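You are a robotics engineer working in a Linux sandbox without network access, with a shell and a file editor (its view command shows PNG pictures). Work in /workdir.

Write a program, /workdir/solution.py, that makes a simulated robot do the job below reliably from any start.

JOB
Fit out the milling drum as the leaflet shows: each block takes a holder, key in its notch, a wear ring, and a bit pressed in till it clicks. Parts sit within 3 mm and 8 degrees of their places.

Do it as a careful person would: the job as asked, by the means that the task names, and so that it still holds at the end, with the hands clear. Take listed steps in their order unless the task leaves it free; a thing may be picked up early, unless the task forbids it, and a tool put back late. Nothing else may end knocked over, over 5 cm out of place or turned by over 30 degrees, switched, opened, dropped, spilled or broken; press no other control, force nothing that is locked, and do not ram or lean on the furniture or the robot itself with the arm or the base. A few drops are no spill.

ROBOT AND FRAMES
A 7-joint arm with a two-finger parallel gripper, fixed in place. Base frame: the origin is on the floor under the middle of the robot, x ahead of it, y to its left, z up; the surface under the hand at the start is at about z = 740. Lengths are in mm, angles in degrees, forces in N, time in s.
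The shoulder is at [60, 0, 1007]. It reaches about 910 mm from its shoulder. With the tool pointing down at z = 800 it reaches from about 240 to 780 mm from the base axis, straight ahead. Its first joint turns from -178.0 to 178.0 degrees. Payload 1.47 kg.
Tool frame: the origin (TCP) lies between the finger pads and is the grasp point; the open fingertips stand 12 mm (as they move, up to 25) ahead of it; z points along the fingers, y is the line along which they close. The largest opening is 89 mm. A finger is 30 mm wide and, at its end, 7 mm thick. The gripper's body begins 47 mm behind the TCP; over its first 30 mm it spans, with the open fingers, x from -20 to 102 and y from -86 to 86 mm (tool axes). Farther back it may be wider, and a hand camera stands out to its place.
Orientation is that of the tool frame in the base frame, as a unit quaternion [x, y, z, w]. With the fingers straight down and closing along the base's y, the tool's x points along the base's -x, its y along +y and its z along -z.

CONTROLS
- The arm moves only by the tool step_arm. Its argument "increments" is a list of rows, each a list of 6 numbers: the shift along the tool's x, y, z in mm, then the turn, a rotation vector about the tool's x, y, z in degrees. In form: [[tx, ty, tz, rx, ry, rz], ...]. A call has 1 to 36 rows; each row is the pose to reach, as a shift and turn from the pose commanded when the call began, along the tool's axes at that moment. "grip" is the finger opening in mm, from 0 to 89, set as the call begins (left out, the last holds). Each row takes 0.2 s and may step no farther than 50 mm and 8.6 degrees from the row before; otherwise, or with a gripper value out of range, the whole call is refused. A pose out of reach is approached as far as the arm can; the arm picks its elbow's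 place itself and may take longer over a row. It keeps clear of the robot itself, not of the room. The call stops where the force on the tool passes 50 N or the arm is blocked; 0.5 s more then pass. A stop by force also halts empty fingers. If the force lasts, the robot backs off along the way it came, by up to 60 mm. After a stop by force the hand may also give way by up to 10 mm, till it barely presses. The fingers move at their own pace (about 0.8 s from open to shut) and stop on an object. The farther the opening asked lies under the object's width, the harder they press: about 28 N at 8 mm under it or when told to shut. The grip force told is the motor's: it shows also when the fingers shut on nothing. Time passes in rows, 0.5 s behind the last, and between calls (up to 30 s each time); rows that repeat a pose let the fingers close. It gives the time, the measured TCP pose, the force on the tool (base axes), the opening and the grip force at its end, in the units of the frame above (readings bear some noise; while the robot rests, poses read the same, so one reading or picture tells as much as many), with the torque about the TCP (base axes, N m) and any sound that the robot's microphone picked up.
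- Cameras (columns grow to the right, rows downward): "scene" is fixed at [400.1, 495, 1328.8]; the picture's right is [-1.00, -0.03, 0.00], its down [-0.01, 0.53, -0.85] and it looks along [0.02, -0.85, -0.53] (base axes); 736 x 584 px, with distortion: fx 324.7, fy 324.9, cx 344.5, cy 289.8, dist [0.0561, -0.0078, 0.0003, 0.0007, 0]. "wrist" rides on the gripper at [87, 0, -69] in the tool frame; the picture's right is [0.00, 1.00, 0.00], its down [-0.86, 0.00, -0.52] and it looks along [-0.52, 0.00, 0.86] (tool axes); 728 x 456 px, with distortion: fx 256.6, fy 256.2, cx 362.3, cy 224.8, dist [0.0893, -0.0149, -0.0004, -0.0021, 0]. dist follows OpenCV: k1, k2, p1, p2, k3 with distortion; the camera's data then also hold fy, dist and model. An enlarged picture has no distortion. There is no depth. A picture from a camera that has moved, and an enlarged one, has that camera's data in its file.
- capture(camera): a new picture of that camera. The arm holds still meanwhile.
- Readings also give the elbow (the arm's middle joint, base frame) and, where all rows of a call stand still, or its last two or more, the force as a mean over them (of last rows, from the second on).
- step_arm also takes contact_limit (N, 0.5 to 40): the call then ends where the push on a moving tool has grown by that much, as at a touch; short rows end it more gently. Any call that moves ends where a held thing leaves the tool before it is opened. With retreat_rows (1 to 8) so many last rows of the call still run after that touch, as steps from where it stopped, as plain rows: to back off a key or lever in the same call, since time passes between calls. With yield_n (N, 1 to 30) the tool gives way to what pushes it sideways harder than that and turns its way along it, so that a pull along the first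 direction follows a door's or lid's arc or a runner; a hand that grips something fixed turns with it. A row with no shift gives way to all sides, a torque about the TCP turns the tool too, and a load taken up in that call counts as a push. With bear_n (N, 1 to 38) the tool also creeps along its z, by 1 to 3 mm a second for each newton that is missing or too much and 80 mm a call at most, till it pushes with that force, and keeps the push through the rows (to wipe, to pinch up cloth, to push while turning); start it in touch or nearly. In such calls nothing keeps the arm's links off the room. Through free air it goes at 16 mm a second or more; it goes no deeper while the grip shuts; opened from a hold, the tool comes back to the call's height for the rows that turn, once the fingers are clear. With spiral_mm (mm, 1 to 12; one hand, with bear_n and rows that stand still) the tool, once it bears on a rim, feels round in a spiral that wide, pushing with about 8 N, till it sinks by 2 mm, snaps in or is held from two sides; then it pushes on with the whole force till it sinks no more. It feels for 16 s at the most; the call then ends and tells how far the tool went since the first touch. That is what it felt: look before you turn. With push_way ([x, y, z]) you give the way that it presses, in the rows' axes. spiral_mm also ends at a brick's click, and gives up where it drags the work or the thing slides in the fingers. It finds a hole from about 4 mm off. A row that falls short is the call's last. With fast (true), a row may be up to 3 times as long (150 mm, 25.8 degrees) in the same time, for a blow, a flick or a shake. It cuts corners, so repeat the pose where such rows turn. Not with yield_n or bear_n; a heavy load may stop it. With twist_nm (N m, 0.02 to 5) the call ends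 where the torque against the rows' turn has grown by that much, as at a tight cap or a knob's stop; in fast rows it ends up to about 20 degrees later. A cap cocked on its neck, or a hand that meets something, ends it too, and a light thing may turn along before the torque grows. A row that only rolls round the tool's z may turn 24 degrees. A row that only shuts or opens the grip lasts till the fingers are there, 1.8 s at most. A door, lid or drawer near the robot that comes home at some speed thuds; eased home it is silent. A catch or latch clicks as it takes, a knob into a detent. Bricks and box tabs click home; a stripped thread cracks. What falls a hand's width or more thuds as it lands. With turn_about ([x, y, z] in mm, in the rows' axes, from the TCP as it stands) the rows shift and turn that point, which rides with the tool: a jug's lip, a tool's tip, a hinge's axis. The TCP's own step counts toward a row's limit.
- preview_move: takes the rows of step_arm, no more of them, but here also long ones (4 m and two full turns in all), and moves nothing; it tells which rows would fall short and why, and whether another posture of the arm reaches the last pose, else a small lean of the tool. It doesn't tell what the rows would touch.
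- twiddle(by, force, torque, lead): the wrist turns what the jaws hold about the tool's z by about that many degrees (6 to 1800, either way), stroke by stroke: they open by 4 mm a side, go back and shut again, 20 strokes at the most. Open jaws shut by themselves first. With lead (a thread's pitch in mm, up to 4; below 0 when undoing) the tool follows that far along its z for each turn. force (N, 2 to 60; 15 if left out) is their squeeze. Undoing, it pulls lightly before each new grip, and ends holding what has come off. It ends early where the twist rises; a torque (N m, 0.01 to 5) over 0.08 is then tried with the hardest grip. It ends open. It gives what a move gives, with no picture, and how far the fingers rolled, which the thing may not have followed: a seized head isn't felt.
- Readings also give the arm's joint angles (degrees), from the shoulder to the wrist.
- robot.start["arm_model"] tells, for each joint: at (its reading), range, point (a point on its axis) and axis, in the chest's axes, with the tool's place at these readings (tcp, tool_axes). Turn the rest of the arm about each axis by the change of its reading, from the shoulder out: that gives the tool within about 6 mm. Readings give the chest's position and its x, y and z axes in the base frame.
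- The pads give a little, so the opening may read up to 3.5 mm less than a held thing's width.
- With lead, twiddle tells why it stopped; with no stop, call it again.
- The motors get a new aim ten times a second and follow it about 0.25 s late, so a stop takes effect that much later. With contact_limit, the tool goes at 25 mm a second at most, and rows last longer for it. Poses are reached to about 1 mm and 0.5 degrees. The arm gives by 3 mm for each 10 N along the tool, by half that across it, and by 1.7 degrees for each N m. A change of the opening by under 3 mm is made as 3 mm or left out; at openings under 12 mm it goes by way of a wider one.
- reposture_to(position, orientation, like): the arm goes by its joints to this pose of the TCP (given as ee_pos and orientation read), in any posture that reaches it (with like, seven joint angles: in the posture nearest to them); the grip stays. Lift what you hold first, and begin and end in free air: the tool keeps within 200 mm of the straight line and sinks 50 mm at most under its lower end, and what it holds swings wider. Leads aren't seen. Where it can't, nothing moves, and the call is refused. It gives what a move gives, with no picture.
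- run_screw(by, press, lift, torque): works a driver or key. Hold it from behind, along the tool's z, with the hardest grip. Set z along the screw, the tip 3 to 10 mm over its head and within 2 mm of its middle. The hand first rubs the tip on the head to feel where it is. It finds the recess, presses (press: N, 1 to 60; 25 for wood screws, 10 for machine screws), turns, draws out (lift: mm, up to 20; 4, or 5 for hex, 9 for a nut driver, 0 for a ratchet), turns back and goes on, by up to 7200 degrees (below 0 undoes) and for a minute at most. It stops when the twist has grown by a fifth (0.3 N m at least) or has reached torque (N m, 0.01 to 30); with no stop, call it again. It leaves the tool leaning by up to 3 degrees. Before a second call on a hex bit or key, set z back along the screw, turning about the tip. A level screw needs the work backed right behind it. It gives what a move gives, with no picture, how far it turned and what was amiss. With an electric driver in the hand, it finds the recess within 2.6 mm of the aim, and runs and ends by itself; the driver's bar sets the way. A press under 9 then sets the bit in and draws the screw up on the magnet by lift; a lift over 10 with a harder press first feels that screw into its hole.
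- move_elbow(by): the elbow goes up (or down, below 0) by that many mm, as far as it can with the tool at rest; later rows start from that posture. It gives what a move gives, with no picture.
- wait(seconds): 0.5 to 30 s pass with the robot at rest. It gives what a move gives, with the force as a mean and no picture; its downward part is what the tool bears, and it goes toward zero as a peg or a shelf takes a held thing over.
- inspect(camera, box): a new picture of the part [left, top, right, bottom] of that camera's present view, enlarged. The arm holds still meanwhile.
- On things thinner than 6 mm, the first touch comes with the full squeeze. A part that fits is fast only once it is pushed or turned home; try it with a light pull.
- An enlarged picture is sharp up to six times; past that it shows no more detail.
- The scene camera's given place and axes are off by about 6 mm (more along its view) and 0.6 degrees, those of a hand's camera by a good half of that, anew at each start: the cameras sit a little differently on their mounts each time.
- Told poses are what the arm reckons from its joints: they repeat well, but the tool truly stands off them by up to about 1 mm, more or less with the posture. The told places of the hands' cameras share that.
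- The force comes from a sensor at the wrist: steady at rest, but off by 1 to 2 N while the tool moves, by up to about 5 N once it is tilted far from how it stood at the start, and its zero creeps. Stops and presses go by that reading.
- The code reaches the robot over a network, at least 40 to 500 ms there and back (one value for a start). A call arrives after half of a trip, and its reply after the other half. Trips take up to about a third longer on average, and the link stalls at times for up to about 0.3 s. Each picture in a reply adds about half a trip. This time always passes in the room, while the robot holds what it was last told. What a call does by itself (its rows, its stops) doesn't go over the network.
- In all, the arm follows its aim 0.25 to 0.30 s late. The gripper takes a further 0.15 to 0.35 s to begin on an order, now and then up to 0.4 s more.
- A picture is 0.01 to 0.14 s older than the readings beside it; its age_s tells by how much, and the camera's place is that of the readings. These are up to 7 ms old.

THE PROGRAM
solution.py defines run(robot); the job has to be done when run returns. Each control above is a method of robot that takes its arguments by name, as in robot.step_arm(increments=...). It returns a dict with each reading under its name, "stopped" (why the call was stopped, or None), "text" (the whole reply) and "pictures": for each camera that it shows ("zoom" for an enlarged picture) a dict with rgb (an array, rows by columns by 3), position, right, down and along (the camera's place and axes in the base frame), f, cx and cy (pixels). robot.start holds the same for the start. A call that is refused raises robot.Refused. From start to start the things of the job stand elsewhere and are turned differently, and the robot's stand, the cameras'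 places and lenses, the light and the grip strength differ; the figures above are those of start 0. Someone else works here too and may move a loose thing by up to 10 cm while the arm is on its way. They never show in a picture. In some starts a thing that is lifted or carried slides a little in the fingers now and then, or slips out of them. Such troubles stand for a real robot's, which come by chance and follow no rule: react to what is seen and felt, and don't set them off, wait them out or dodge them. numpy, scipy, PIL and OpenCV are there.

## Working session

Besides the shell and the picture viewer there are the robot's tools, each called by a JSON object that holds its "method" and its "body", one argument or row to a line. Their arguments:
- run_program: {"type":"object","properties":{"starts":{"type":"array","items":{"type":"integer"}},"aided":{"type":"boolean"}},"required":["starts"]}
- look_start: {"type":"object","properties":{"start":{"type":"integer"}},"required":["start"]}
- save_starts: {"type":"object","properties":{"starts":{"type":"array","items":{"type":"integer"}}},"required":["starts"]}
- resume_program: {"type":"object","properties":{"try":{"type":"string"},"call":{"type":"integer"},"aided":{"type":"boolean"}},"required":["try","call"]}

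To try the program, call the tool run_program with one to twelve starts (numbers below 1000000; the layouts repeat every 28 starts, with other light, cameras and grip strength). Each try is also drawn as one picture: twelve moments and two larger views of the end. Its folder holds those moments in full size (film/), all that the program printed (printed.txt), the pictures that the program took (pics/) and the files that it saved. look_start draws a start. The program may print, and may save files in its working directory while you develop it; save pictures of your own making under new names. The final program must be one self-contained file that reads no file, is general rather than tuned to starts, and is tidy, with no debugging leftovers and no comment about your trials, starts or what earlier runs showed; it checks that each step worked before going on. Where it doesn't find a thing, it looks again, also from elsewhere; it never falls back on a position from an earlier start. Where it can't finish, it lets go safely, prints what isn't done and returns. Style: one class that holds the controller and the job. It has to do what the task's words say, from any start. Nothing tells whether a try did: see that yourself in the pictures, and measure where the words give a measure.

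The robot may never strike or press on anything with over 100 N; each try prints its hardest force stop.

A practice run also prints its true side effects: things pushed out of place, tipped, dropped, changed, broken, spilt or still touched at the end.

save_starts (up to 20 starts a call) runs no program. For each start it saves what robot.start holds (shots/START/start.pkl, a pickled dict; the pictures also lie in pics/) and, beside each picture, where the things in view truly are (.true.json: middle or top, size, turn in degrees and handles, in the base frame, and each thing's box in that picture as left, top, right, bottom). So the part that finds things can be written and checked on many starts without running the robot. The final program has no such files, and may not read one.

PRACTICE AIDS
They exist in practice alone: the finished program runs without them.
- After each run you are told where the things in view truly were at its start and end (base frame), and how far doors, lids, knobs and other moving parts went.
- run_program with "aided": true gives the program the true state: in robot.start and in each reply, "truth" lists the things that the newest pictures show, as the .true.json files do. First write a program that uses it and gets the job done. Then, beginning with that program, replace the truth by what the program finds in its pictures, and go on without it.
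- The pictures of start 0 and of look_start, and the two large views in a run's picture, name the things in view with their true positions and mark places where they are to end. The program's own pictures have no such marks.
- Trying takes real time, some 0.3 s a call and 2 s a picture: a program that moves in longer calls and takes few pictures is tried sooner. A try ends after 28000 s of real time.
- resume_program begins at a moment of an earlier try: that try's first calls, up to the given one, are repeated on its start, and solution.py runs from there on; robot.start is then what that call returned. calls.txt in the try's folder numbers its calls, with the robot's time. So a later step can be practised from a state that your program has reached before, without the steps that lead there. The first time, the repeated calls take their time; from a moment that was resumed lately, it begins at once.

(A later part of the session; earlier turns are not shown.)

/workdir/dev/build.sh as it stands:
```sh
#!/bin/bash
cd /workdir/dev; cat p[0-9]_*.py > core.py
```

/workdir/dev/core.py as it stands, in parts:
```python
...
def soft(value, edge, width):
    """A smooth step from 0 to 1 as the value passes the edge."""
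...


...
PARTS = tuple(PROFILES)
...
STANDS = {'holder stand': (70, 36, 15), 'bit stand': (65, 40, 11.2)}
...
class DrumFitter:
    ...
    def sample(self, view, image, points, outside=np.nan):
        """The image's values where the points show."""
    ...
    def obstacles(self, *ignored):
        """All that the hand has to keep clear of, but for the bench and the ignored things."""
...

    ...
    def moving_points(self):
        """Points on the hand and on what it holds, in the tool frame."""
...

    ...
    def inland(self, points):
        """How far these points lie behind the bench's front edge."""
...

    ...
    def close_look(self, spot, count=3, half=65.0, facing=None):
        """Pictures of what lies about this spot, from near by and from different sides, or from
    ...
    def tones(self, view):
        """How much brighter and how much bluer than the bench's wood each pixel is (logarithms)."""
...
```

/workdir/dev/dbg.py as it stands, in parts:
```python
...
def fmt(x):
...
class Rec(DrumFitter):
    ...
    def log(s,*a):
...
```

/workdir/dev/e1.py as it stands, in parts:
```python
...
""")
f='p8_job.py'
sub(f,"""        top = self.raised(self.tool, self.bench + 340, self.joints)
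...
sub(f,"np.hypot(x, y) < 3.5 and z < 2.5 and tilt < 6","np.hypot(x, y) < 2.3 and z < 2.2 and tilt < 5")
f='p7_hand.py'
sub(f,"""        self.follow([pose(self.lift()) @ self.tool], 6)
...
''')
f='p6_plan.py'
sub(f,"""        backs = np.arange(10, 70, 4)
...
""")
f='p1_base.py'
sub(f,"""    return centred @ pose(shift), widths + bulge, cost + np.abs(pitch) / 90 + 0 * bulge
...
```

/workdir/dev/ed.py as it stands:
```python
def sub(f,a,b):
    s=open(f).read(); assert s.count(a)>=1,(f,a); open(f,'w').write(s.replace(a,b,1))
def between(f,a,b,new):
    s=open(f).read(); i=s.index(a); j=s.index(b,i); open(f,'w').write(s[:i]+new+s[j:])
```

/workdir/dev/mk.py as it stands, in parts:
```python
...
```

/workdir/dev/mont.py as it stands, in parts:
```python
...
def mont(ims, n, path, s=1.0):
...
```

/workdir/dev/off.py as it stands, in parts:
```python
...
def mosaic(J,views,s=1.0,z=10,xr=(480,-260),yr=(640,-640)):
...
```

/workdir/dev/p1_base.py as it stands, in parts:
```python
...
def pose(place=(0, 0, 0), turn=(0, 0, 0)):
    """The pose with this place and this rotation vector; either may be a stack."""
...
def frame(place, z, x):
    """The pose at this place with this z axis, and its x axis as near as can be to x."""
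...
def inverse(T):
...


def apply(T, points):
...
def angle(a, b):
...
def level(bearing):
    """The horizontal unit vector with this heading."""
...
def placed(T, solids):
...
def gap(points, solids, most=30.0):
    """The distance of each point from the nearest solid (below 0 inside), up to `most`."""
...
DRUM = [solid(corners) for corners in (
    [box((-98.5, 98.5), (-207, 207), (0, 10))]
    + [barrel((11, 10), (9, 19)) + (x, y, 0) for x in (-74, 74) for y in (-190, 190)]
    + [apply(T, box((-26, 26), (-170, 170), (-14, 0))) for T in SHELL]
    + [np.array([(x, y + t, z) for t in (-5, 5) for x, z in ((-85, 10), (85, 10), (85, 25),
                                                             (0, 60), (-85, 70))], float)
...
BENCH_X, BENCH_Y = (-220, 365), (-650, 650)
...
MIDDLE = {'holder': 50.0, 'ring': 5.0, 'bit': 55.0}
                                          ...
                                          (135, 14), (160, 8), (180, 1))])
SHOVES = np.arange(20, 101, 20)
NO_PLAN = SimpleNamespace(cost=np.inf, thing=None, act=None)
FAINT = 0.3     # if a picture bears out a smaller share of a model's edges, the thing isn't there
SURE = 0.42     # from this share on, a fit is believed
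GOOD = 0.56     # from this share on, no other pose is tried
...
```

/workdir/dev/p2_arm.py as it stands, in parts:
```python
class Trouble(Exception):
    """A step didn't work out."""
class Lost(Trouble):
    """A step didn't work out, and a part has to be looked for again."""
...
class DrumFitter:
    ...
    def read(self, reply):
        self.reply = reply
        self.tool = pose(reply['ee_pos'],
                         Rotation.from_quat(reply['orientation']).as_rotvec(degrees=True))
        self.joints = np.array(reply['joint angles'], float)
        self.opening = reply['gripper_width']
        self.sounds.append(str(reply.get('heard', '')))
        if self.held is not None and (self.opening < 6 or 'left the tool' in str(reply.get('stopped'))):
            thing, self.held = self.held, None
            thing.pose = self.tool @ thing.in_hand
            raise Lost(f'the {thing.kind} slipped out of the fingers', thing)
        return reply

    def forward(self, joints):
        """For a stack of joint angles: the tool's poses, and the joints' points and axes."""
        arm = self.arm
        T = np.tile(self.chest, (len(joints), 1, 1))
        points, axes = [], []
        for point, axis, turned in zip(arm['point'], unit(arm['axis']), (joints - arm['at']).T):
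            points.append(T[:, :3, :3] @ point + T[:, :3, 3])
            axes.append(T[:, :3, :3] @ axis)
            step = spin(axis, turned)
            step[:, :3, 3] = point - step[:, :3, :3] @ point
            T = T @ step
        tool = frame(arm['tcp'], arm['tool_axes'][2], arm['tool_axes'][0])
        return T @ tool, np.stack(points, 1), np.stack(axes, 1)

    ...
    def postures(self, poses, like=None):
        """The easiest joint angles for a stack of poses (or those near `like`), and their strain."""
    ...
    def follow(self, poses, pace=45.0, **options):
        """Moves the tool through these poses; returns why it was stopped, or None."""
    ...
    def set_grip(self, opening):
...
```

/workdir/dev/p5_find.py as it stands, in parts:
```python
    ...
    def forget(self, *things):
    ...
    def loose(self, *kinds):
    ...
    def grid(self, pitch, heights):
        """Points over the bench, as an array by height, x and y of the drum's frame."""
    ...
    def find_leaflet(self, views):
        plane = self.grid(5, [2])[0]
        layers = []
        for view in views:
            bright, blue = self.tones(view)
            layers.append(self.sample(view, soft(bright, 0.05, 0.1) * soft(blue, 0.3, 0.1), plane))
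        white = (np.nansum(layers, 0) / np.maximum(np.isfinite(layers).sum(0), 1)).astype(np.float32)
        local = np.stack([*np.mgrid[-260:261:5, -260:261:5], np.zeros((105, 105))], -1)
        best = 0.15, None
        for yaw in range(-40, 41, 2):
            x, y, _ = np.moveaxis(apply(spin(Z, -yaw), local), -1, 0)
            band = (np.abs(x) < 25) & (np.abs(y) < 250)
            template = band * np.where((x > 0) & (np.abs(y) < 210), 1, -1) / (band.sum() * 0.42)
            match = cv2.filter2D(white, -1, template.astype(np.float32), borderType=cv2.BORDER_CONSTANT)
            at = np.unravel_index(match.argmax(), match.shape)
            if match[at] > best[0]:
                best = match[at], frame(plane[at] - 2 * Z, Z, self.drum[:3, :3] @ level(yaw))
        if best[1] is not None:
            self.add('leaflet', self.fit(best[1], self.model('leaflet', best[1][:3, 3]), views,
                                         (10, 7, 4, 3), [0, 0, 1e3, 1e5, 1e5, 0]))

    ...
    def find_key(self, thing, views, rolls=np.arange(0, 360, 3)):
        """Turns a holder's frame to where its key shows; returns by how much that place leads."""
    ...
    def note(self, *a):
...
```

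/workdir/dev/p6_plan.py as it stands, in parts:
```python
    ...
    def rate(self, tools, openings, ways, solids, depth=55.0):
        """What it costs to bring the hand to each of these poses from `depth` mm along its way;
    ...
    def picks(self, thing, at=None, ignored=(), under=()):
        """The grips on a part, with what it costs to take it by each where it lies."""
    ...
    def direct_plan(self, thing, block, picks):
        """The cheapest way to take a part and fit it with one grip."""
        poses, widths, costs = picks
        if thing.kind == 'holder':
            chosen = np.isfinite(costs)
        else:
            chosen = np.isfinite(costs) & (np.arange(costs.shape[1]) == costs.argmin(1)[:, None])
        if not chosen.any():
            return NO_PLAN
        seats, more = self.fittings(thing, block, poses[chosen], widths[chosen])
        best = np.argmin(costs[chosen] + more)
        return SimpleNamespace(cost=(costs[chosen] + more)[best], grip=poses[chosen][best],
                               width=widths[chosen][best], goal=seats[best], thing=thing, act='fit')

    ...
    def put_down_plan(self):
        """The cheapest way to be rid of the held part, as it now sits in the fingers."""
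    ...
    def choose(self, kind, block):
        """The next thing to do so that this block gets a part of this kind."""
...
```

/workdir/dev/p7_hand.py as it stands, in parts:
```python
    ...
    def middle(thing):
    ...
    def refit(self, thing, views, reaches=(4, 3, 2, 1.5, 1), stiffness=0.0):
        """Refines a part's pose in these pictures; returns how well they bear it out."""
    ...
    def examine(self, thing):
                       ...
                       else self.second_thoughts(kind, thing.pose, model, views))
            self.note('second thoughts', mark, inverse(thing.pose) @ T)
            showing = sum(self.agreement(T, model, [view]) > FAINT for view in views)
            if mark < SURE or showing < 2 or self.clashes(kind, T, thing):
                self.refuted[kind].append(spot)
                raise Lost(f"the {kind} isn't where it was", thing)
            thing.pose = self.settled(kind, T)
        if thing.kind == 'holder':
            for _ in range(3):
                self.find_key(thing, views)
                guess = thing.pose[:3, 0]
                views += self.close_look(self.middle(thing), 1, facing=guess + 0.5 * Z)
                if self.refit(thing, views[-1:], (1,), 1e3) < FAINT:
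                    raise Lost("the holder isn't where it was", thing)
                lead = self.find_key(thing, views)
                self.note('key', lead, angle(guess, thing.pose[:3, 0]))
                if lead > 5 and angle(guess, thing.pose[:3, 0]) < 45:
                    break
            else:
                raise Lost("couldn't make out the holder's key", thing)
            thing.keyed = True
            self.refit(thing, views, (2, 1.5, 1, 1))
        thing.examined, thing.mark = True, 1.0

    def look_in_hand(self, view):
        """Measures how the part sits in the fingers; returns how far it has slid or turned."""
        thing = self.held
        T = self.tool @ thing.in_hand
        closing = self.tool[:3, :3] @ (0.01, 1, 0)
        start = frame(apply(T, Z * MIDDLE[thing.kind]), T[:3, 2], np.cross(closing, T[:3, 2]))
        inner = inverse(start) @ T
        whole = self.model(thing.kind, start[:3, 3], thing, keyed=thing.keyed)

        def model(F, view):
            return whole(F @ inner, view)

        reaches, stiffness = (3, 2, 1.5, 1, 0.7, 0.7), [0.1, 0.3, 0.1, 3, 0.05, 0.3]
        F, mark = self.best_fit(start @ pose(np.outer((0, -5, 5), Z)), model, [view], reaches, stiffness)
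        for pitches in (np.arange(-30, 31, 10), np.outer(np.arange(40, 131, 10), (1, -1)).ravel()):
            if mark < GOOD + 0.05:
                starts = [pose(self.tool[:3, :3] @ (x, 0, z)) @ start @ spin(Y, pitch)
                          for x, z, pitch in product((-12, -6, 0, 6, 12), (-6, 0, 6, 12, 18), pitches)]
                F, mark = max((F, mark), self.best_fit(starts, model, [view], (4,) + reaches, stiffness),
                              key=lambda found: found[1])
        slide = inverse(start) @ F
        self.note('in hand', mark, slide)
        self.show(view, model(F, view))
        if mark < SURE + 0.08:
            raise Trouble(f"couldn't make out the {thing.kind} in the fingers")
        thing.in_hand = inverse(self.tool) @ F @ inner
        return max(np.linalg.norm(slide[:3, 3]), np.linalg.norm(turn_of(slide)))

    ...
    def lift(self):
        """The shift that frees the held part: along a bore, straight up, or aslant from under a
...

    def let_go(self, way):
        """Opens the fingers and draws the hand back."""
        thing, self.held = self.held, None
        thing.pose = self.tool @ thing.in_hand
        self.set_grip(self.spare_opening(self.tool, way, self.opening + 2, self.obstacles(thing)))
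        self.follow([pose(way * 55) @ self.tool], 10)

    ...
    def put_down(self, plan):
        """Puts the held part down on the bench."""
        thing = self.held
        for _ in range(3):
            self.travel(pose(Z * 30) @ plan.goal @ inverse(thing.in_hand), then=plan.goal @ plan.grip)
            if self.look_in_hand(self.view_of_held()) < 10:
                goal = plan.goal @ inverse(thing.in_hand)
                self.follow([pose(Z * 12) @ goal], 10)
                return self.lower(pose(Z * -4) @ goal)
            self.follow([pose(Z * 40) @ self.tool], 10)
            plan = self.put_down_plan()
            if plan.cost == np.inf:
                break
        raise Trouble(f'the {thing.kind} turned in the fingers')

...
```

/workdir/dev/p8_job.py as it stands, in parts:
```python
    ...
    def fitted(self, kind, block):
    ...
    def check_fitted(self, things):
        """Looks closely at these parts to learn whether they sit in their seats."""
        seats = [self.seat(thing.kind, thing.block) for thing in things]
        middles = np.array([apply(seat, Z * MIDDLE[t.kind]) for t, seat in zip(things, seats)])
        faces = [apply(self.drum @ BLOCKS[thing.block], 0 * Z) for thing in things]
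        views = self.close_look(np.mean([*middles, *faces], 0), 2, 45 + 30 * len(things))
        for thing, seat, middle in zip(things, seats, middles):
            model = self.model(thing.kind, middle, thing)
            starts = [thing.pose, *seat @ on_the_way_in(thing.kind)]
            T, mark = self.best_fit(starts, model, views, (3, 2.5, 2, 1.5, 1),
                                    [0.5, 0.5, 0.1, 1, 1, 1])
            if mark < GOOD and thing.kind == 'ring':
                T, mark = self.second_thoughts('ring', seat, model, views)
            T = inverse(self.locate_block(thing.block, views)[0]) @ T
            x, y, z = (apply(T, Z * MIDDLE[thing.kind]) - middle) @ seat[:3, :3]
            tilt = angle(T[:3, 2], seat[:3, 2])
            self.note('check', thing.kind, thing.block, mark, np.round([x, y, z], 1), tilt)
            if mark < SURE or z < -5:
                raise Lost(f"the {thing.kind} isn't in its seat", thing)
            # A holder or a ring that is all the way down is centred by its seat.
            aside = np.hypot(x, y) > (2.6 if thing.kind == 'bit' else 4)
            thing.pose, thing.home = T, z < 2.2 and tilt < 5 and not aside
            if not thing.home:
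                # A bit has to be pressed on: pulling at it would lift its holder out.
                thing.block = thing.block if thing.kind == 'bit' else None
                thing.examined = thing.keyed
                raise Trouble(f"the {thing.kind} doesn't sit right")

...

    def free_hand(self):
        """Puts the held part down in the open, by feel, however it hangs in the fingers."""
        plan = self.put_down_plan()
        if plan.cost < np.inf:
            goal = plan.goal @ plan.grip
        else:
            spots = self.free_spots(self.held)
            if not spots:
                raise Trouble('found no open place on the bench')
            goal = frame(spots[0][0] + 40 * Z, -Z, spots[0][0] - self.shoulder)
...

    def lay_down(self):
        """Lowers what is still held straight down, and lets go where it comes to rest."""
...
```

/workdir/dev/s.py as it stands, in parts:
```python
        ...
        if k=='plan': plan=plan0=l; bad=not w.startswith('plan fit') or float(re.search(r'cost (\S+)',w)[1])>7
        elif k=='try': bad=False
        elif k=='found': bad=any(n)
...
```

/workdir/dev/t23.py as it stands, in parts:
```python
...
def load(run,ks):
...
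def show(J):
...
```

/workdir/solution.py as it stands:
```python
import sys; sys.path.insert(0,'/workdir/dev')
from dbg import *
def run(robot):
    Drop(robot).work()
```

View /workdir/view/a.png

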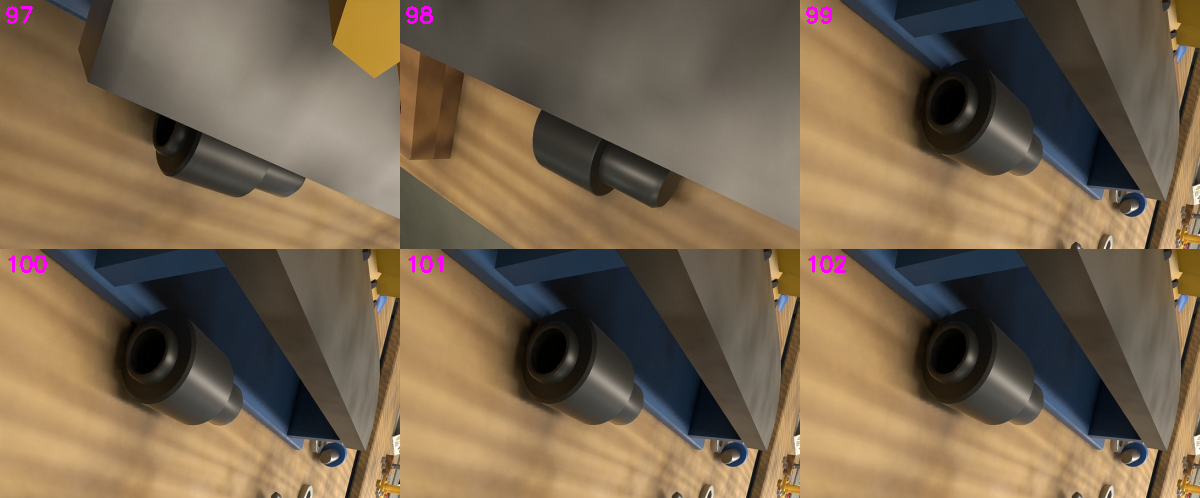

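```bash
cd /workdir/dev; for s in 107 109 111 110; do echo "## $s"; python3 s.py 038 $s | grep -v "seated\|found \[\|had to look\| key " | cut -c1-135 | grep -B7 -A4 "ring doesn't sit\|ring isn't in its\|no way to" | head -42; done
```

```text
## 107
   ( 73 [73 v27] plan fit holder at [407. 235. 741.] tilt 0 cost 0.8 pitch 15 w44 goal [635. 60. 829.] 0.9 )
[85] heard thud, thud
[85 v28] !!! the holder slipped out (test) [-4. -7. 262.]
   ( 188 [169 v55] plan fit holder at [433. 509. 741.] tilt 0 cost 0.6 pitch 15 w44 goal [602. 140. 840.] 0.9 )
   ( 418 [418 v159] plan fit ring at [428. -87. 741.] tilt 1 cost 0.7 pitch 0 w44 goal [606. 60. 901.] 0.9 )
[429] heard thud
[438 v162] check ring 1 0.46 [-3.4 -1.5 -3.5] 15.81
[438 v162] !!! the ring doesn't sit right [60. -104. 296.]
[463 v168] refit ring 0.43 [1.1 2.1 2.7][2.4 -2.5 -0. ]
[463 v168] second thoughts 0.80 [5.8 -2. -11.7][4.5 -12.8 -112.5]
[463 v168] !!! the ring isn't where it was [-92. -99. 226.]
   ( 668 [668 v212] plan fit bit at [613. -255. 759.] tilt 89 cost 5.7 pitch -75 w38 goal [582. 140. 878.] 0.9 )
## 109
[274 v78] plan shift holder at [591. 415. 762.] tilt 90 cost 8.7 pitch -90 w44 goal [626. 430. 764.] 0.0
[284 v79] !!! the holder slipped out (test) [94. 332. 65.]
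[310 v87] plan shift holder at [581. 433. 762.] tilt 90 cost 5.5 pitch -75 w44 goal [629. 380. 740.] 1.0
   ( 363 [346 v93] plan fit holder at [630. 379. 740.] tilt 0 cost 0.6 pitch 15 w44 goal [551. 89. 839.] 0.9 )
   ( 652 [652 v192] plan fit ring at [475. -234. 740.] tilt 1 cost 0.5 pitch 0 w44 goal [593. -71. 888.] 1.0 )
[663] heard thud
[670 v195] check ring 0 0.49 [1.5 -0.8 -4.8] 20.34
[670 v195] !!! the ring doesn't sit right [-8. -43. 227.]
[697 v201] second thoughts 0.52 [17.8 16.6 -6.3][97.8 -32.8 -63.6]
[697 v201] !!! the ring isn't where it was [60. -82. 244.]
   ( 778 [778 v221] plan fit ring at [358. -375. 740.] tilt 1 cost 1.4 pitch 8 w44 goal [515. 89. 907.] 0.9 )
[784] STOP stopped in row 5: the held thing left the tool; the commanded pose is now the measured one
## 111
[270 v68] plan shift holder at [548. 384. 762.] tilt 90 cost 15.4 pitch 135 w83 goal [529. -426. 762.] 0.0
   ( 300 [300 v74] plan fit holder at [528. -427. 761.] tilt 90 cost 2.0 pitch 45 w44 goal [418. 270. 847.] 0.8 )
[311 v76] in hand 0.64 [3.6 -0. 0.1][-0.2 -8.2 -2.8]
[315 v77] in [-0.5 0.6 14. ][0.1 0. 0. ] [0.3, -0.5, -5.8]
   ( 343 [343 v84] plan fit ring at [613. -16. 740.] tilt 1 cost 0.9 pitch 0 w44 goal [493. 30. 888.] 1.0 )
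[354] heard thud
[360 v87] check ring 0 0.51 [-3. 3. 4.8] 43.78
[360 v87] !!! the ring doesn't sit right [59. -81. 226.]
[376 v93] refit ring 0.36 [2.5 2.2 -6.9][0.8 0.2 0. ]
[376 v93] second thoughts 0.55 [-0.4 -26.1 -26.8][-26.4 71. -54.9]
   ( 384 [384 v95] plan fit ring at [365. -101. 740.] tilt 1 cost 2.0 pitch 8 w44 goal [493. 30. 888.] 1.0 )
[401 v98] check ring 0 0.51 [-0.3 -0.2 -5.6] 16.18
[401 v98] !!! the ring isn't in its seat [35. -73. 260.]
   ( 430 [430 v108] plan fit ring at [488. -97. 740.] tilt 0 cost 1.0 pitch 0 w44 goal [493. 30. 888.] 1.0 )
[442] heard thud
[448 v111] check ring 0 0.52 [-0.5 -0.3 -5.5] 16.39
[448 v111] !!! the ring isn't in its seat [35. -74. 261.]
[528 v131] plan shift bit at [261. 73. 756.] tilt 86 cost 7.7 pitch 90 w38 goal [424. -504. 759.] 0.0
   ( 574 [555 v135] plan fit ring at [314. 26. 740.] tilt 0 cost 6.7 pitch 0 w44 goal [375. 270. 911.] 0.8 )
[574 v138] !!! found no way to take a ring [-102. 122. 241.]
   ( 675 [643 v157] plan fit bit at [405. -278. 758.] tilt 89 cost 2.1 pitch 75 w38 goal [502. 30. 855.] 1.0 )
[685 v162] refit bit 0.82 [-4. -1.2 0.4][-1.7 1.6 -0. ]
## 110
[504 v132] refit bit 0.11 [0.2 1.6 0. ][0.4 -1.5 0. ]
   ( 527 [527 v138] plan fit ring at [635. 172. 741.] tilt 1 cost 2.0 pitch 8 w44 goal [357. 385. 912.] 0.8 )
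[535] STOP stopped in row 6: the held thing left the tool; the commanded pose is now the measured one
[535 v139] !!! the ring slipped out of the fingers [5. -234. 91.]
   ( 575 [575 v155] plan fit ring at [646. 180. 741.] tilt 1 cost 2.0 pitch 8 w44 goal [357. 385. 912.] 0.8 )
[586] heard thud
[596 v158] check ring 3 0.46 [0.8 -0.3 -7.1] 12.47
[596 v158] !!! the ring isn't in its seat [-54. 159. 251.]
   ( 668 [650 v178] plan fit ring at [660. 86. 741.] tilt 1 cost 0.8 pitch 0 w44 goal [442. 357. 908.] 0.9 )
[895 v257] plan shift bit at [588. 446. 759.] tilt 89 cost 10.5 pitch 105 w19 goal [7. 670. 759.] 0.0
[904] STOP stopped in row 4: the held thing left the tool; the commanded pose is now the measured one
[904 v258] !!! the bit slipped out of the fingers [99. -7. 185.]
```

```bash
cd /workdir/dev; python3 s.py 038 108 | grep -v "seated\|had to look" | cut -c1-135 | head -16; grep " plan " ../runs/038_start108/log.txt | head -5 | cut -c1-130; cat > t52.py <<'E'
from t23 import *
run=sys.argv[1]; J,vs=load(run,list(range(int(sys.argv[2]),int(sys.argv[3])+1))); show(J)
im=mosaic(J,vs,1.25,z=15,xr=(520,-280),yr=(760,-760)); cv2.imwrite('/workdir/view/a.png',im[...,::-1])
E
python3 t52.py 038_start108 62 71
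```

```text
# 038_start108
   ( 44 [44 v20] plan fit holder at [196. 338. 741.] tilt 0 cost 0.8 pitch 0 w44 goal [449. 421. 815.] 1.0 )
[52] STOP stopped in row 6: the held thing left the tool; the commanded pose is now the measured one
[52 v21] !!! the holder slipped out of the fingers [-140. 24. 102.]
[58] heard thud
[58] STOP the held thing left the tool; the commanded pose is now the measured one
[58 v23] short [2.8 -1.9 -5.3][-0.6 0.4 -0.2] [74. -16. 3. 118. 0. 62. 0.]
[59] heard thud
[81 v34] found [1, 0, 0]
   ( 96 [96 v38] plan fit holder at [167. 627. 741.] tilt 0 cost 0.8 pitch 15 w44 goal [449. 421. 815.] 1.0 )
[112 v41] in [-1. -0.1 8.3][0.3 -0.2 -0.1] [-1.5, 2.3, -3.3]
   ( 125 [125 v46] plan fit holder at [70. 427. 741.] tilt 0 cost 0.9 pitch 15 w44 goal [370. 455. 829.] 0.9 )
[137] heard thud, thud, thud, thud
[137 v47] !!! the holder slipped out (test) [-21. 90. 278.]
[167 v61] found [2, 0, 0]
   ( 210 [191 v67] plan fit holder at [157. 752. 741.] tilt 0 cost 0.8 pitch 30 w44 goal [370. 455. 829.] 0.9 )
[44 v20] plan fit holder at [196. 338. 741.] tilt 0 cost 0.8 pitch 0 w44 goal [449. 421. 815.] 1.0
[96 v38] plan fit holder at [167. 627. 741.] tilt 0 cost 0.8 pitch 15 w44 goal [449. 421. 815.] 1.0
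[125 v46] plan fit holder at [ 70. 427. 741.] tilt 0 cost 0.9 pitch 15 w44 goal [370. 455. 829.] 0.9
[191 v67] plan fit holder at [157. 752. 741.] tilt 0 cost 0.8 pitch 30 w44 goal [370. 455. 829.] 0.9
[585 v254] plan fit ring at [290. 236. 741.] tilt 1 cost 1.9 pitch 0 w44 goal [434. 406. 889.] 1.0
bit None [632. 370. 760.] 89
bit None [566. 151. 761.] 89
bit None [695. 199. 760.] 89
bit None [473. 162. 765.] 79
holder 0 [439. 410. 863.] 16
holder 1 [357. 442. 876.] 22
ring None [634. 177. 746.] 1
ring None [290. 237. 746.] 1
ring None [510.  11. 746.] 1
ring None [470. 162. 746.] 2
leaflet None [406. 610. 741.] 0
holder stand None [ 53. 676. 741.] 0
bit stand None [559. 260. 741.] 0
```

View /workdir/view/a.png

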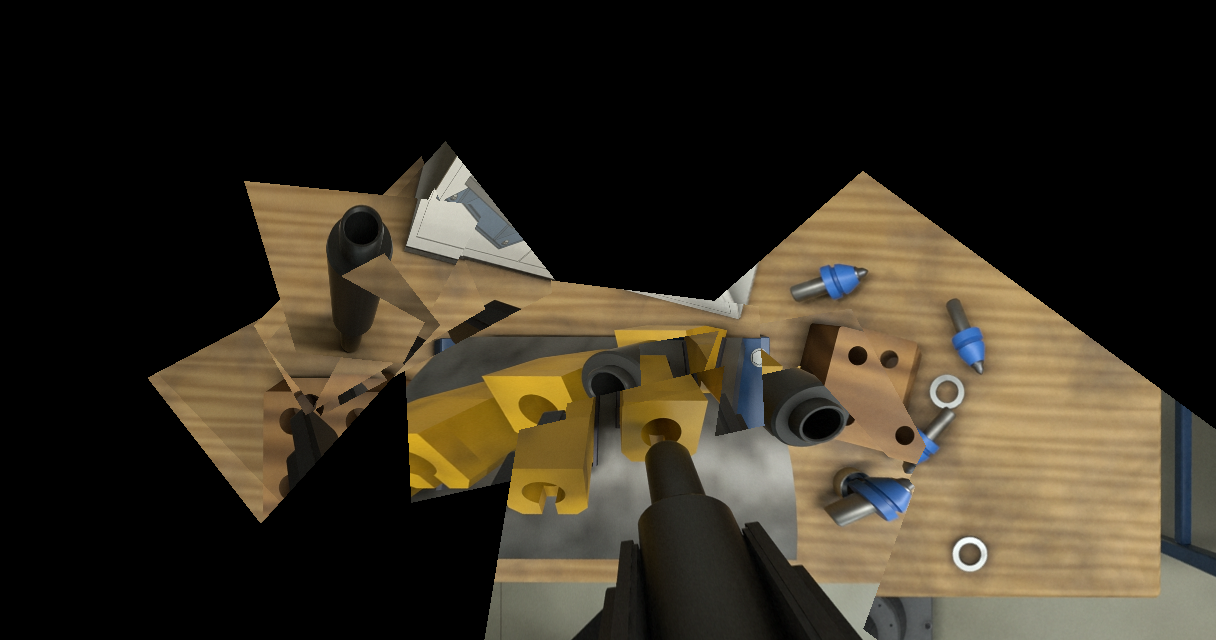

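```bash
cd /workdir/dev; cat > t53.py <<'E'
from off import *
import re,os
for d in sorted(glob.glob('/workdir/runs/0[23][0-9]_start*')):
    if not os.path.exists(d+'/log.txt'): continue
    for l in open(d+'/log.txt'):
        m=re.match(r'\[(\d+) v(\d+)\] !!! the (\w+) slipped out of',l)
        if m and os.path.exists(f'{d}/v{int(m[2])+1:03d}.pkl'):
            o=[pickle.load(open(f'{d}/v{int(m[2])+k:03d}.pkl','rb'))['opening'] for k in (1,2,3,4) if os.path.exists(f'{d}/v{int(m[2])+k:03d}.pkl')]
            if max(o)>2: print(d.split('/')[-1],l.strip()[:80],o)
E
python3 t53.py; python3 vv.py 038_start108 3 0.55 21 22 23; sed -n 50,60p ../runs/038_start108/calls.txt
```

```text
038_start108 [52 v21] !!! the holder slipped out of the fingers [-140.   24.  102.] [26.9, 26.9, 0.0, 0.0]
50 111.4 s step_arm
51 113.5 s step_arm
52 116.3 s step_arm
53 118.8 s step_arm
54 122.1 s reposture_to
55 122.4 s inspect
56 124.1 s reposture_to
57 124.4 s inspect
58 126.4 s reposture_to
59 127.8 s reposture_to
60 128.1 s inspect
```

View /workdir/view/a.png

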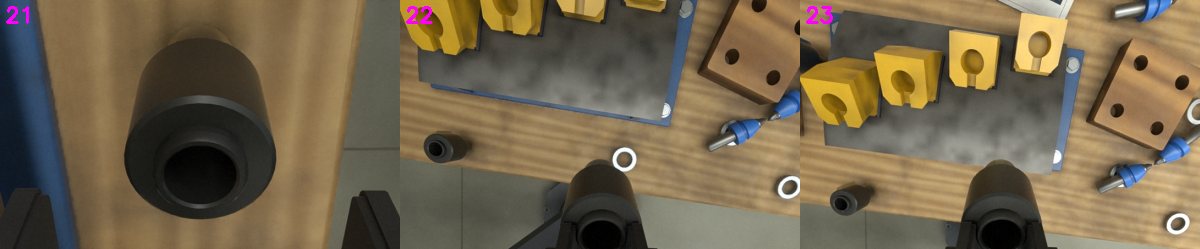

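```bash
cd /workdir/dev; cat > e2.py <<'E'
from ed import *
sub('p5_find.py',"""        plane = self.grid(5, [2])[0]
        layers = []
""","""        \"\"\"Finds the leaflet by its white lower edge, on the bench behind the drum's middle.\"\"\"
        plane = self.grid(5, [2])[0]
        layers = []
""")
sub('p5_find.py',"""            at = np.unravel_index(match.argmax(), match.shape)
            if match[at] > best[0]:
                best = match[at], frame(plane[at] - 2 * Z""","""            match[self.inland(plane) < -BENCH_X[0]] = 0
            at = np.unravel_index(match.argmax(), match.shape)
            if match[at] > best[0]:
                best = match[at], frame(plane[at] - 2 * Z""")
between('p2_arm.py',"        if self.held is not None and (self.opening < 6","    def forward",'''        if self.held is not None and (self.opening < 6 or 'left the' in str(reply.get('stopped'))):
            self.feel_for_part()
        return reply

    def feel_for_part(self):
        """After a slip, finds out whether the part is gone or still hangs in the fingers."""
        thing, self.held = self.held, None
        thing.pose = self.tool @ thing.in_hand
        if self.opening >= 6:
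            self.set_grip(0)
        if self.opening < 6:
            raise Lost(f'the {thing.kind} slipped out of the fingers', thing)
        thing.in_hand, self.held = pose(20 * Z) @ thing.in_hand, thing
        raise Trouble(f'the {thing.kind} slipped to the fingertips')

''')
between('p7_hand.py',"        if thing.kind == 'holder':\n            for _ in range(3):","    def look_in_hand",'''        thing.examined, thing.mark = True, 1.0
        if kind == 'holder':
            self.examine_key(thing, views)

    def examine_key(self, thing, views):
        """Looks at a holder from the side where its key seems to be, till that is beyond doubt."""
        for _ in range(3):
            self.find_key(thing, views)
            guess = thing.pose[:3, 0]
            views += self.close_look(self.middle(thing), 1, facing=guess + 0.5 * Z)
            if self.refit(thing, views[-1:], (1,), 1e3) < FAINT:
                raise Lost("the holder isn't where it was", thing)
            lead = self.find_key(thing, views)
            self.note('key', lead, angle(guess, thing.pose[:3, 0]))
            if lead > 5 and angle(guess, thing.pose[:3, 0]) < 45:
                thing.keyed = True
                self.refit(thing, views, (2, 1.5, 1, 1))
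                return
        raise Trouble("the holder's key doesn't show")

''')
sub('p6_plan.py',"""        \"\"\"The cheapest way to take a part and fit it with one grip.\"\"\"
        poses, widths, costs = picks
        if thing.kind == 'holder':
            chosen = np.isfinite(costs)
""","""        \"\"\"The cheapest way to take a part and fit it with one grip. There is none for a holder
        whose key stayed hidden: it has to be put into the open first.\"\"\"
        poses, widths, costs = picks
        if thing.kind == 'holder':
            chosen = np.isfinite(costs) & (thing.keyed or not thing.examined)
""")
between('p8_job.py',"            if mark < SURE or z < -5:","            if not thing.home:",'''            # A holder or a ring that is all the way down is centred by its seat.
            aside = np.hypot(x, y) > (2.6 if thing.kind == 'bit' else 4)
            thing.pose, thing.home = T, z < 2.2 and tilt < 5 and not aside
            # A bare holder's top can pass for a ring that sits askew.
            if mark < (GOOD if thing.kind == 'ring' and not thing.home else SURE) or z < -3.5:
                raise Lost(f"the {thing.kind} isn't in its seat", thing)
''')
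sub('p8_job.py',"""            x, y, z = (apply(T, Z * MIDDLE[thing.kind]) - middle) @ seat[:3, :3]
""","""            x, y, z = (apply(T, Z * MIDDLE[thing.kind]) - middle) @ seat[:3, :3]
""")
sub('p8_job.py',"""        plan = self.put_down_plan()
        if plan.cost < np.inf:
            goal = plan.goal @ plan.grip
""","""        if abs(self.opening - self.held.width) > 6 and self.is_over_open_bench():
            return self.lay_down()
        plan = self.put_down_plan()
        if plan.cost < np.inf:
            goal = plan.goal @ plan.grip
""")
sub('p8_job.py',"""    def free_hand(self):
""","""    def is_over_open_bench(self):
        points = apply(self.tool, self.moving_points())
        drops = np.linspace(0, points[:, 2].min() - self.bench, 8)
        return (self.inland(self.tool[:3, 3]) > 60
                and gap(points - np.outer(drops, Z)[:, None], self.obstacles()).min() > 5)

    def free_hand(self):
""")
sub('p7_hand.py',"""    def let_go(self, way):
""","""    def carry_low(self, goal):
        \"\"\"Carries the held part low over the bench to an open place near the goal, so that it
        needn't go far at a height from which it would bounce off the bench.\"\"\"
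        points, solids = self.moving_points(), self.obstacles()
        rise = max(0, self.bench + CARRY_HEIGHT - apply(self.tool, points)[:, 2].min())
        start = pose(Z * rise) @ self.tool
        shifts = np.vstack([0 * Z, *(level(np.arange(0, 360, 15)) * length
                                     for length in range(40, 321, 40))])
        spots = (start[:3, 3] + shifts) * (1, 1, 0) + Z * (self.bench + 20)
        costs = (np.linalg.norm((spots - goal[:3, 3])[:, :2], axis=1) / 50
                 + np.maximum(0, 200 - self.inland(spots)) / 30
                 + (80 - gap(spots, placed(self.drum, DRUM), 80)) / 20)
        near = np.flatnonzero(costs < costs[0] - 0.5)
        if len(near):
            costs[near] += self.rate(pose(shifts[near]) @ start, self.opening, Z, solids, 120) / 2
        for k in near[np.argsort(costs[near])]:
            end = pose(shifts[k]) @ start
            path = pose(np.vstack([np.outer(np.linspace(-rise, 0, 3), Z),
                                   np.outer(np.linspace(0, 1, 16), shifts[k]),
                                   shifts[k] + np.outer((40, 80, 120), Z)])) @ start
            room = self.room(path, points, solids)
            if (costs[k] < np.inf and room[:3].min() > min(room[0], 10) - 2 and room[3:].min() > 10
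                    and self.postures(path, self.joints)[1].max() < np.inf):
                self.note('carry', apply(inverse(self.drum), np.array([start, end])[:, :3, 3]).round().tolist())
                self.follow([start, end], 25)
                return

    def let_go(self, way):
""")
sub('p7_hand.py',"""        try:
            for _ in range(3):
                seat = self.line_up""","""        self.carry_low(plan.goal)
        try:
            for _ in range(3):
                seat = self.line_up""")
sub('p1_base.py',"SHOVES = np","CARRY_HEIGHT = 58.0     # a carried part just clears the stands and what lies on the bench\nSHOVES = np")
sub('s.py',"elif k=='try': bad=False","elif k in('try','carry','seated'): bad=False")
E
python3 e2.py; ./build.sh; cat > t54.py <<'E'
from t23 import *
import re
# hidden key: is there a plan?
J,vs=load('038_start109',[102]); t=J.loose('holder')[0]; t.examined,t.keyed=True,False; t0=time.time(); print(dbg.fmt(J.choose('holder',3)),time.time()-t0)
# leaflet
for run,a,b in (('038_start104',56,65),('038_start106',80,89)):
    J,vs=load(run,list(range(a,b+1))); J.forget(*J.loose('leaflet')); J.find_leaflet(vs); print([ (inverse(J.drum)@t.pose)[:3,3].round() for t in J.loose('leaflet')])
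# carry_low on recorded picks
for run in sys.argv[1:]:
    L=open(f'/workdir/runs/{run}/log.txt').read().split('\n')
    for i,l in enumerate(L):
        if ' plan fit ' in l:
            v=int(re.search(r' v(\d+)\]',l)[1]); J,_=load(run,[v+1]); kind=l.split()[4]
            at=np.array([float(x) for x in re.findall(r'-?\d+\.?\d*',l.split(' at ')[1])[:3]])
            thing=min(J.loose(kind),key=lambda t:np.linalg.norm(t.pose[:3,3]-at)); block=next(b for b in range(4) if not J.fitted(kind,b))
            plan=J.direct_plan(thing,block,J.picks(thing))
            if plan.cost==np.inf: continue
            J.tool=thing.pose@plan.grip; J.joints=J.postures(J.tool[None])[0][0]; J.opening=plan.width; thing.in_hand=inverse(plan.grip); J.held=thing
            J.tool=pose(J.lift())@J.tool; J.joints=J.postures(J.tool[None],J.joints)[0][0]
            out=[]; J.note=lambda *a: out.append(a[1]); J.follow=lambda *a,**k: None
            t0=time.time(); J.carry_low(plan.goal); print(kind,block,apply(inverse(J.drum),J.tool[:3,3]).round(),out and out[0][1],round(time.time()-t0,1))
E
python3 t54.py 037_start94 037_start97 037_start101
```

```text
shift holder at [422.  86. 763.] tilt 90 cost 31.0 pitch 135 w83 goal [671. 407. 762.] 0.0 1.307983636856079
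[array([360., -22.,   0.])]
[array([342., -65.,   0.])]
holder 0 [-140.   53.  100.] [-141.0, -107.0, 127.0] 0.1
holder 1 [-62. 264. 145.] [15.0, 285.0, 145.0] 0.1
holder 2 [ 71. 381. 105.] [190.0, 172.0, 132.0] 0.1
holder 3 [-67. 466.  99.] [33.0, 292.0, 127.0] 0.1
ring 0 [ -84. -241.   56.] [71.0, -283.0, 84.0] 0.1
ring 1 [ -86. -310.   55.] [-9.0, -289.0, 83.0] 0.1
ring 2 [ -74. -396.   56.] [-14.0, -292.0, 84.0] 0.1
ring 3 [ 139. -154.   58.] [] 0.2
bit 0 [-118. -420.   59.] [-4.0, -307.0, 87.0] 0.1
bit 1 [-132. -255.   66.] [-16.0, -286.0, 94.0] 0.1
bit 2 [-124.  -15.  112.] [] 0.2
bit 3 [-145. -169.   65.] [-144.0, 31.0, 92.0] 0.1
holder 0 [-98. 219. 145.] [] 0.3
holder 1 [-82. 237.  99.] [-12.0, 277.0, 127.0] 0.1
holder 2 [-75. 463. 100.] [25.0, 289.0, 127.0] 0.1
holder 3 [120. 328.  66.] [50.0, 289.0, 93.0] 0.1
ring 0 [ -85. -233.  101.] [18.0, -293.0, 101.0] 0.1
ring 1 [ -58. -434.   55.] [22.0, -296.0, 83.0] 0.1
ring 2 [-132.   28.   57.] [] 0.2
ring 3 [ 170. -403.   60.] [-3.0, -303.0, 88.0] 0.1
bit 0 [ -21. -257.   63.] [7.0, -286.0, 90.0] 0.1
bit 1 [ -75. -246.   63.] [-6.0, -286.0, 90.0] 0.1
bit 2 [ -80. -320.   63.] [36.0, -289.0, 91.0] 0.1
bit 3 [ 148. -445.   66.] [7.0, -303.0, 93.0] 0.1
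holder 0 [-56. 230. 100.] [214.0, 156.0, 127.0] 0.1
holder 1 [101. 401. 100.] [161.0, 169.0, 127.0] 0.1
holder 2 [-73. 280. 141.] [203.0, 119.0, 141.0] 0.1
holder 3 [-158.  100.  105.] [] 0.2
ring 0 [ -83. -244.  101.] [71.0, -286.0, 101.0] 0.1
ring 1 [ -21. -382.   59.] [64.0, -298.0, 87.0] 0.1
ring 2 [-140.   47.   60.] [] 0.2
ring 3 [  18. -255.   61.] [-2.0, -289.0, 88.0] 0.1
bit 0 [  -9. -322.   64.] [61.0, -283.0, 90.0] 0.1
bit 1 [ -90. -328.   67.] [64.0, -287.0, 93.0] 0.1
bit 2 [ -69. -466.   67.] [32.0, -294.0, 93.0] 0.1
bit 3 [ 115. -215.   66.] [-24.0, -294.0, 93.0] 0.2
```

```bash
cd /workdir/dev; grep -n "v5[0-9]\]\|v6[0-6]\]" ../runs/038_start104/log.txt | cut -c1-100 | head -5; cat > t55.py <<'E'
from t23 import *
ims=[]
for run,ks in (('038_start104',range(56,66)),('038_start104',range(3,17)),('038_start106',range(80,90))):
    J,vs=load(run,list(ks)+[ks[-1]+2]); vs=vs[:-1]; J.forget(*J.loose('leaflet'))
    plane=J.grid(5,[2])[0]; layers=[]
    for view in vs:
        bright,blue=J.tones(view); layers.append(J.sample(view,soft(bright,0.05,0.1)*soft(blue,0.3,0.1),plane))
    white=(np.nansum(layers,0)/np.maximum(np.isfinite(layers).sum(0),1))
    w=cv2.resize((white[::-1,::-1]*255).astype('u1'),None,fx=2,fy=2)
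    m=mosaic(J,vs,2.5,z=2,xr=(365,-270),yr=(650,-650))
    ims+=[np.dstack([w]*3),m[:w.shape[0],:w.shape[1]]]
mont(ims,2,'/workdir/view/a.png')
E
python3 t55.py
```

```text
60:[157 v50] refit holder 0.74 [-0.  0. -0.][-0.  0. -0.]
61:[157 v50] key 29.54 0.00
62:[157 v50] refit holder 0.76 [-0.2  0.1 -0. ][ 0.1  0.1 -0.7]
64:[157 v50] plan fit holder at [474. 245. 751.] tilt 0 cost 1.2 pitch 15 w44 goal [534.   9. 829.] 
65:[162 v51] refit holder 0.74 [0.2 0.1 0.4][-0.2 -0.1 -0. ]
```

View /workdir/view/a.png

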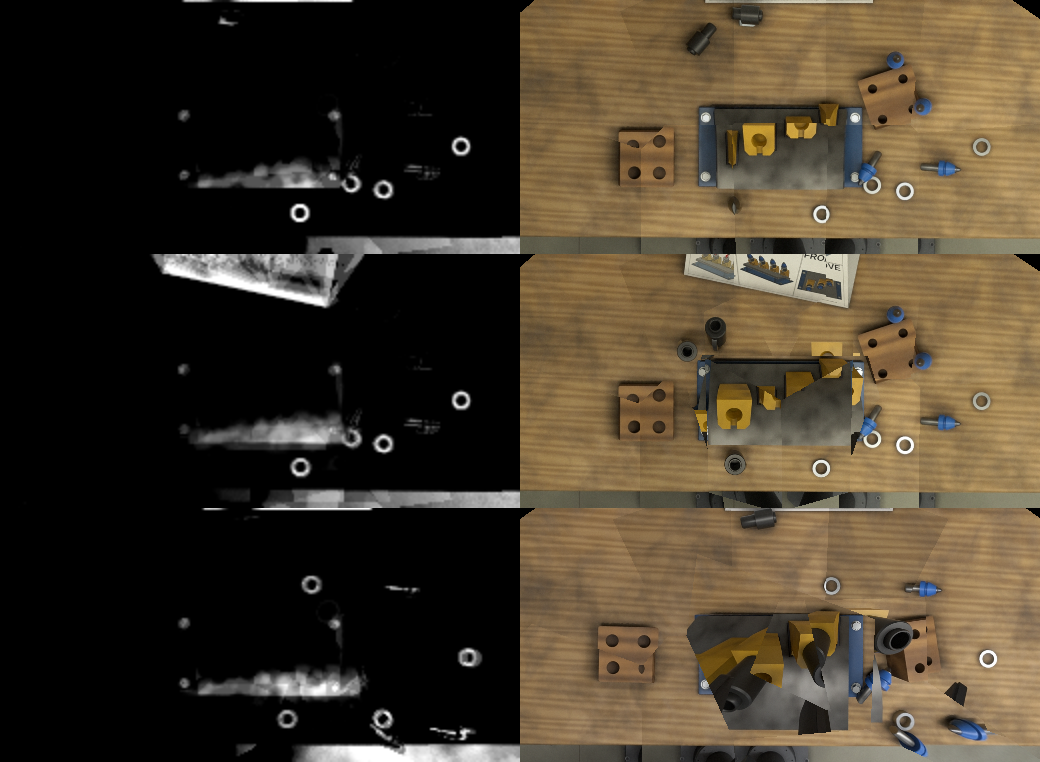

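```bash
cd /workdir/dev; cat > e2.py <<'E'
from ed import *
between('p7_hand.py',"        costs = (np.linalg.norm((spots - goal[:3, 3])[:, :2], axis=1) / 50","        if len(near):","""        tall = self.obstacles(*self.loose(*PARTS, *STANDS))
        costs = (np.linalg.norm((spots - goal[:3, 3])[:, :2], axis=1) / 50
                 + np.linalg.norm(shifts, axis=1) / 150 + (80 - gap(spots, tall, 80)) / 20
                 + np.maximum(0, np.abs(self.inland(spots) - 240) - 40) / 30)
        near = np.flatnonzero((costs < costs[0] - 0.5) & (self.inland(spots) > 140))
""")
E
python3 e2.py; ./build.sh; python3 t54.py 037_start94 037_start101 037_start103 | tail -36 | paste - - | cut -c1-170; python3 mk.py dev
```

```text
holder 2 [ 71. 381. 105.] [50.0, 303.0, 132.0] 0.1	holder 3 [-67. 466.  99.] [33.0, 292.0, 127.0] 0.1
ring 0 [ -84. -241.   56.] [-14.0, -281.0, 84.0] 0.1	ring 1 [ -86. -310.   55.] [-9.0, -289.0, 83.0] 0.1
ring 2 [ -74. -396.   56.] [-14.0, -292.0, 84.0] 0.1	ring 3 [ 139. -154.   58.] [] 0.1
bit 0 [-118. -420.   59.] [-4.0, -307.0, 87.0] 0.1	bit 1 [-132. -255.   66.] [-16.0, -286.0, 94.0] 0.1
bit 2 [-124.  -15.  112.] [] 0.1	bit 3 [-145. -169.   65.] [] 0.1
holder 0 [-56. 230. 100.] [1.0, 286.0, 127.0] 0.1	holder 1 [101. 401. 100.] [40.0, 298.0, 127.0] 0.1
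holder 2 [-73. 280. 141.] [7.0, 280.0, 141.0] 0.1	holder 3 [-158.  100.  105.] [] 0.1
ring 0 [ -83. -244.  101.] [-14.0, -284.0, 101.0] 0.1	ring 1 [ -21. -382.   59.] [-0.0, -305.0, 87.0] 0.1
ring 2 [-140.   47.   60.] [] 0.1	ring 3 [  18. -255.   61.] [-2.0, -289.0, 88.0] 0.1
bit 0 [  -9. -322.   64.] [12.0, -288.0, 90.0] 0.1	bit 1 [ -90. -328.   67.] [-21.0, -288.0, 93.0] 0.1
bit 2 [ -69. -466.   67.] [32.0, -294.0, 93.0] 0.1	bit 3 [ 115. -215.   66.] [30.0, -299.0, 93.0] 0.1
holder 0 [125. 154. 100.] [124.0, -46.0, 127.0] 0.1	holder 0 [-133.  150.  100.] [] 0.2
holder 1 [ 97. 288.  99.] [57.0, 288.0, 127.0] 0.1	holder 2 [172. 121.  66.] [2.0, 291.0, 94.0] 0.1
holder 3 [-112.  211.  109.] [] 0.2	ring 0 [-118. -182.   56.] [] 0.2
ring 1 [ -79. -356.   56.] [-22.0, -300.0, 84.0] 0.1	ring 2 [ 185. -480.   60.] [16.0, -309.0, 88.0] 0.1
ring 3 [ 260. -307.   60.] [60.0, -306.0, 88.0] 0.2	ring 3 [ 222. -115.   59.] [188.0, -95.0, 87.0] 0.1
bit 0 [  32. -522.   63.] [33.0, -282.0, 91.0] 0.1	bit 1 [ -77. -440.   60.] [3.0, -302.0, 87.0] 0.1
bit 2 [ -79. -283.   63.] [-2.0, -304.0, 90.0] 0.1	bit 3 [ -65. -238.   59.] [-9.0, -295.0, 87.0] 0.1
```

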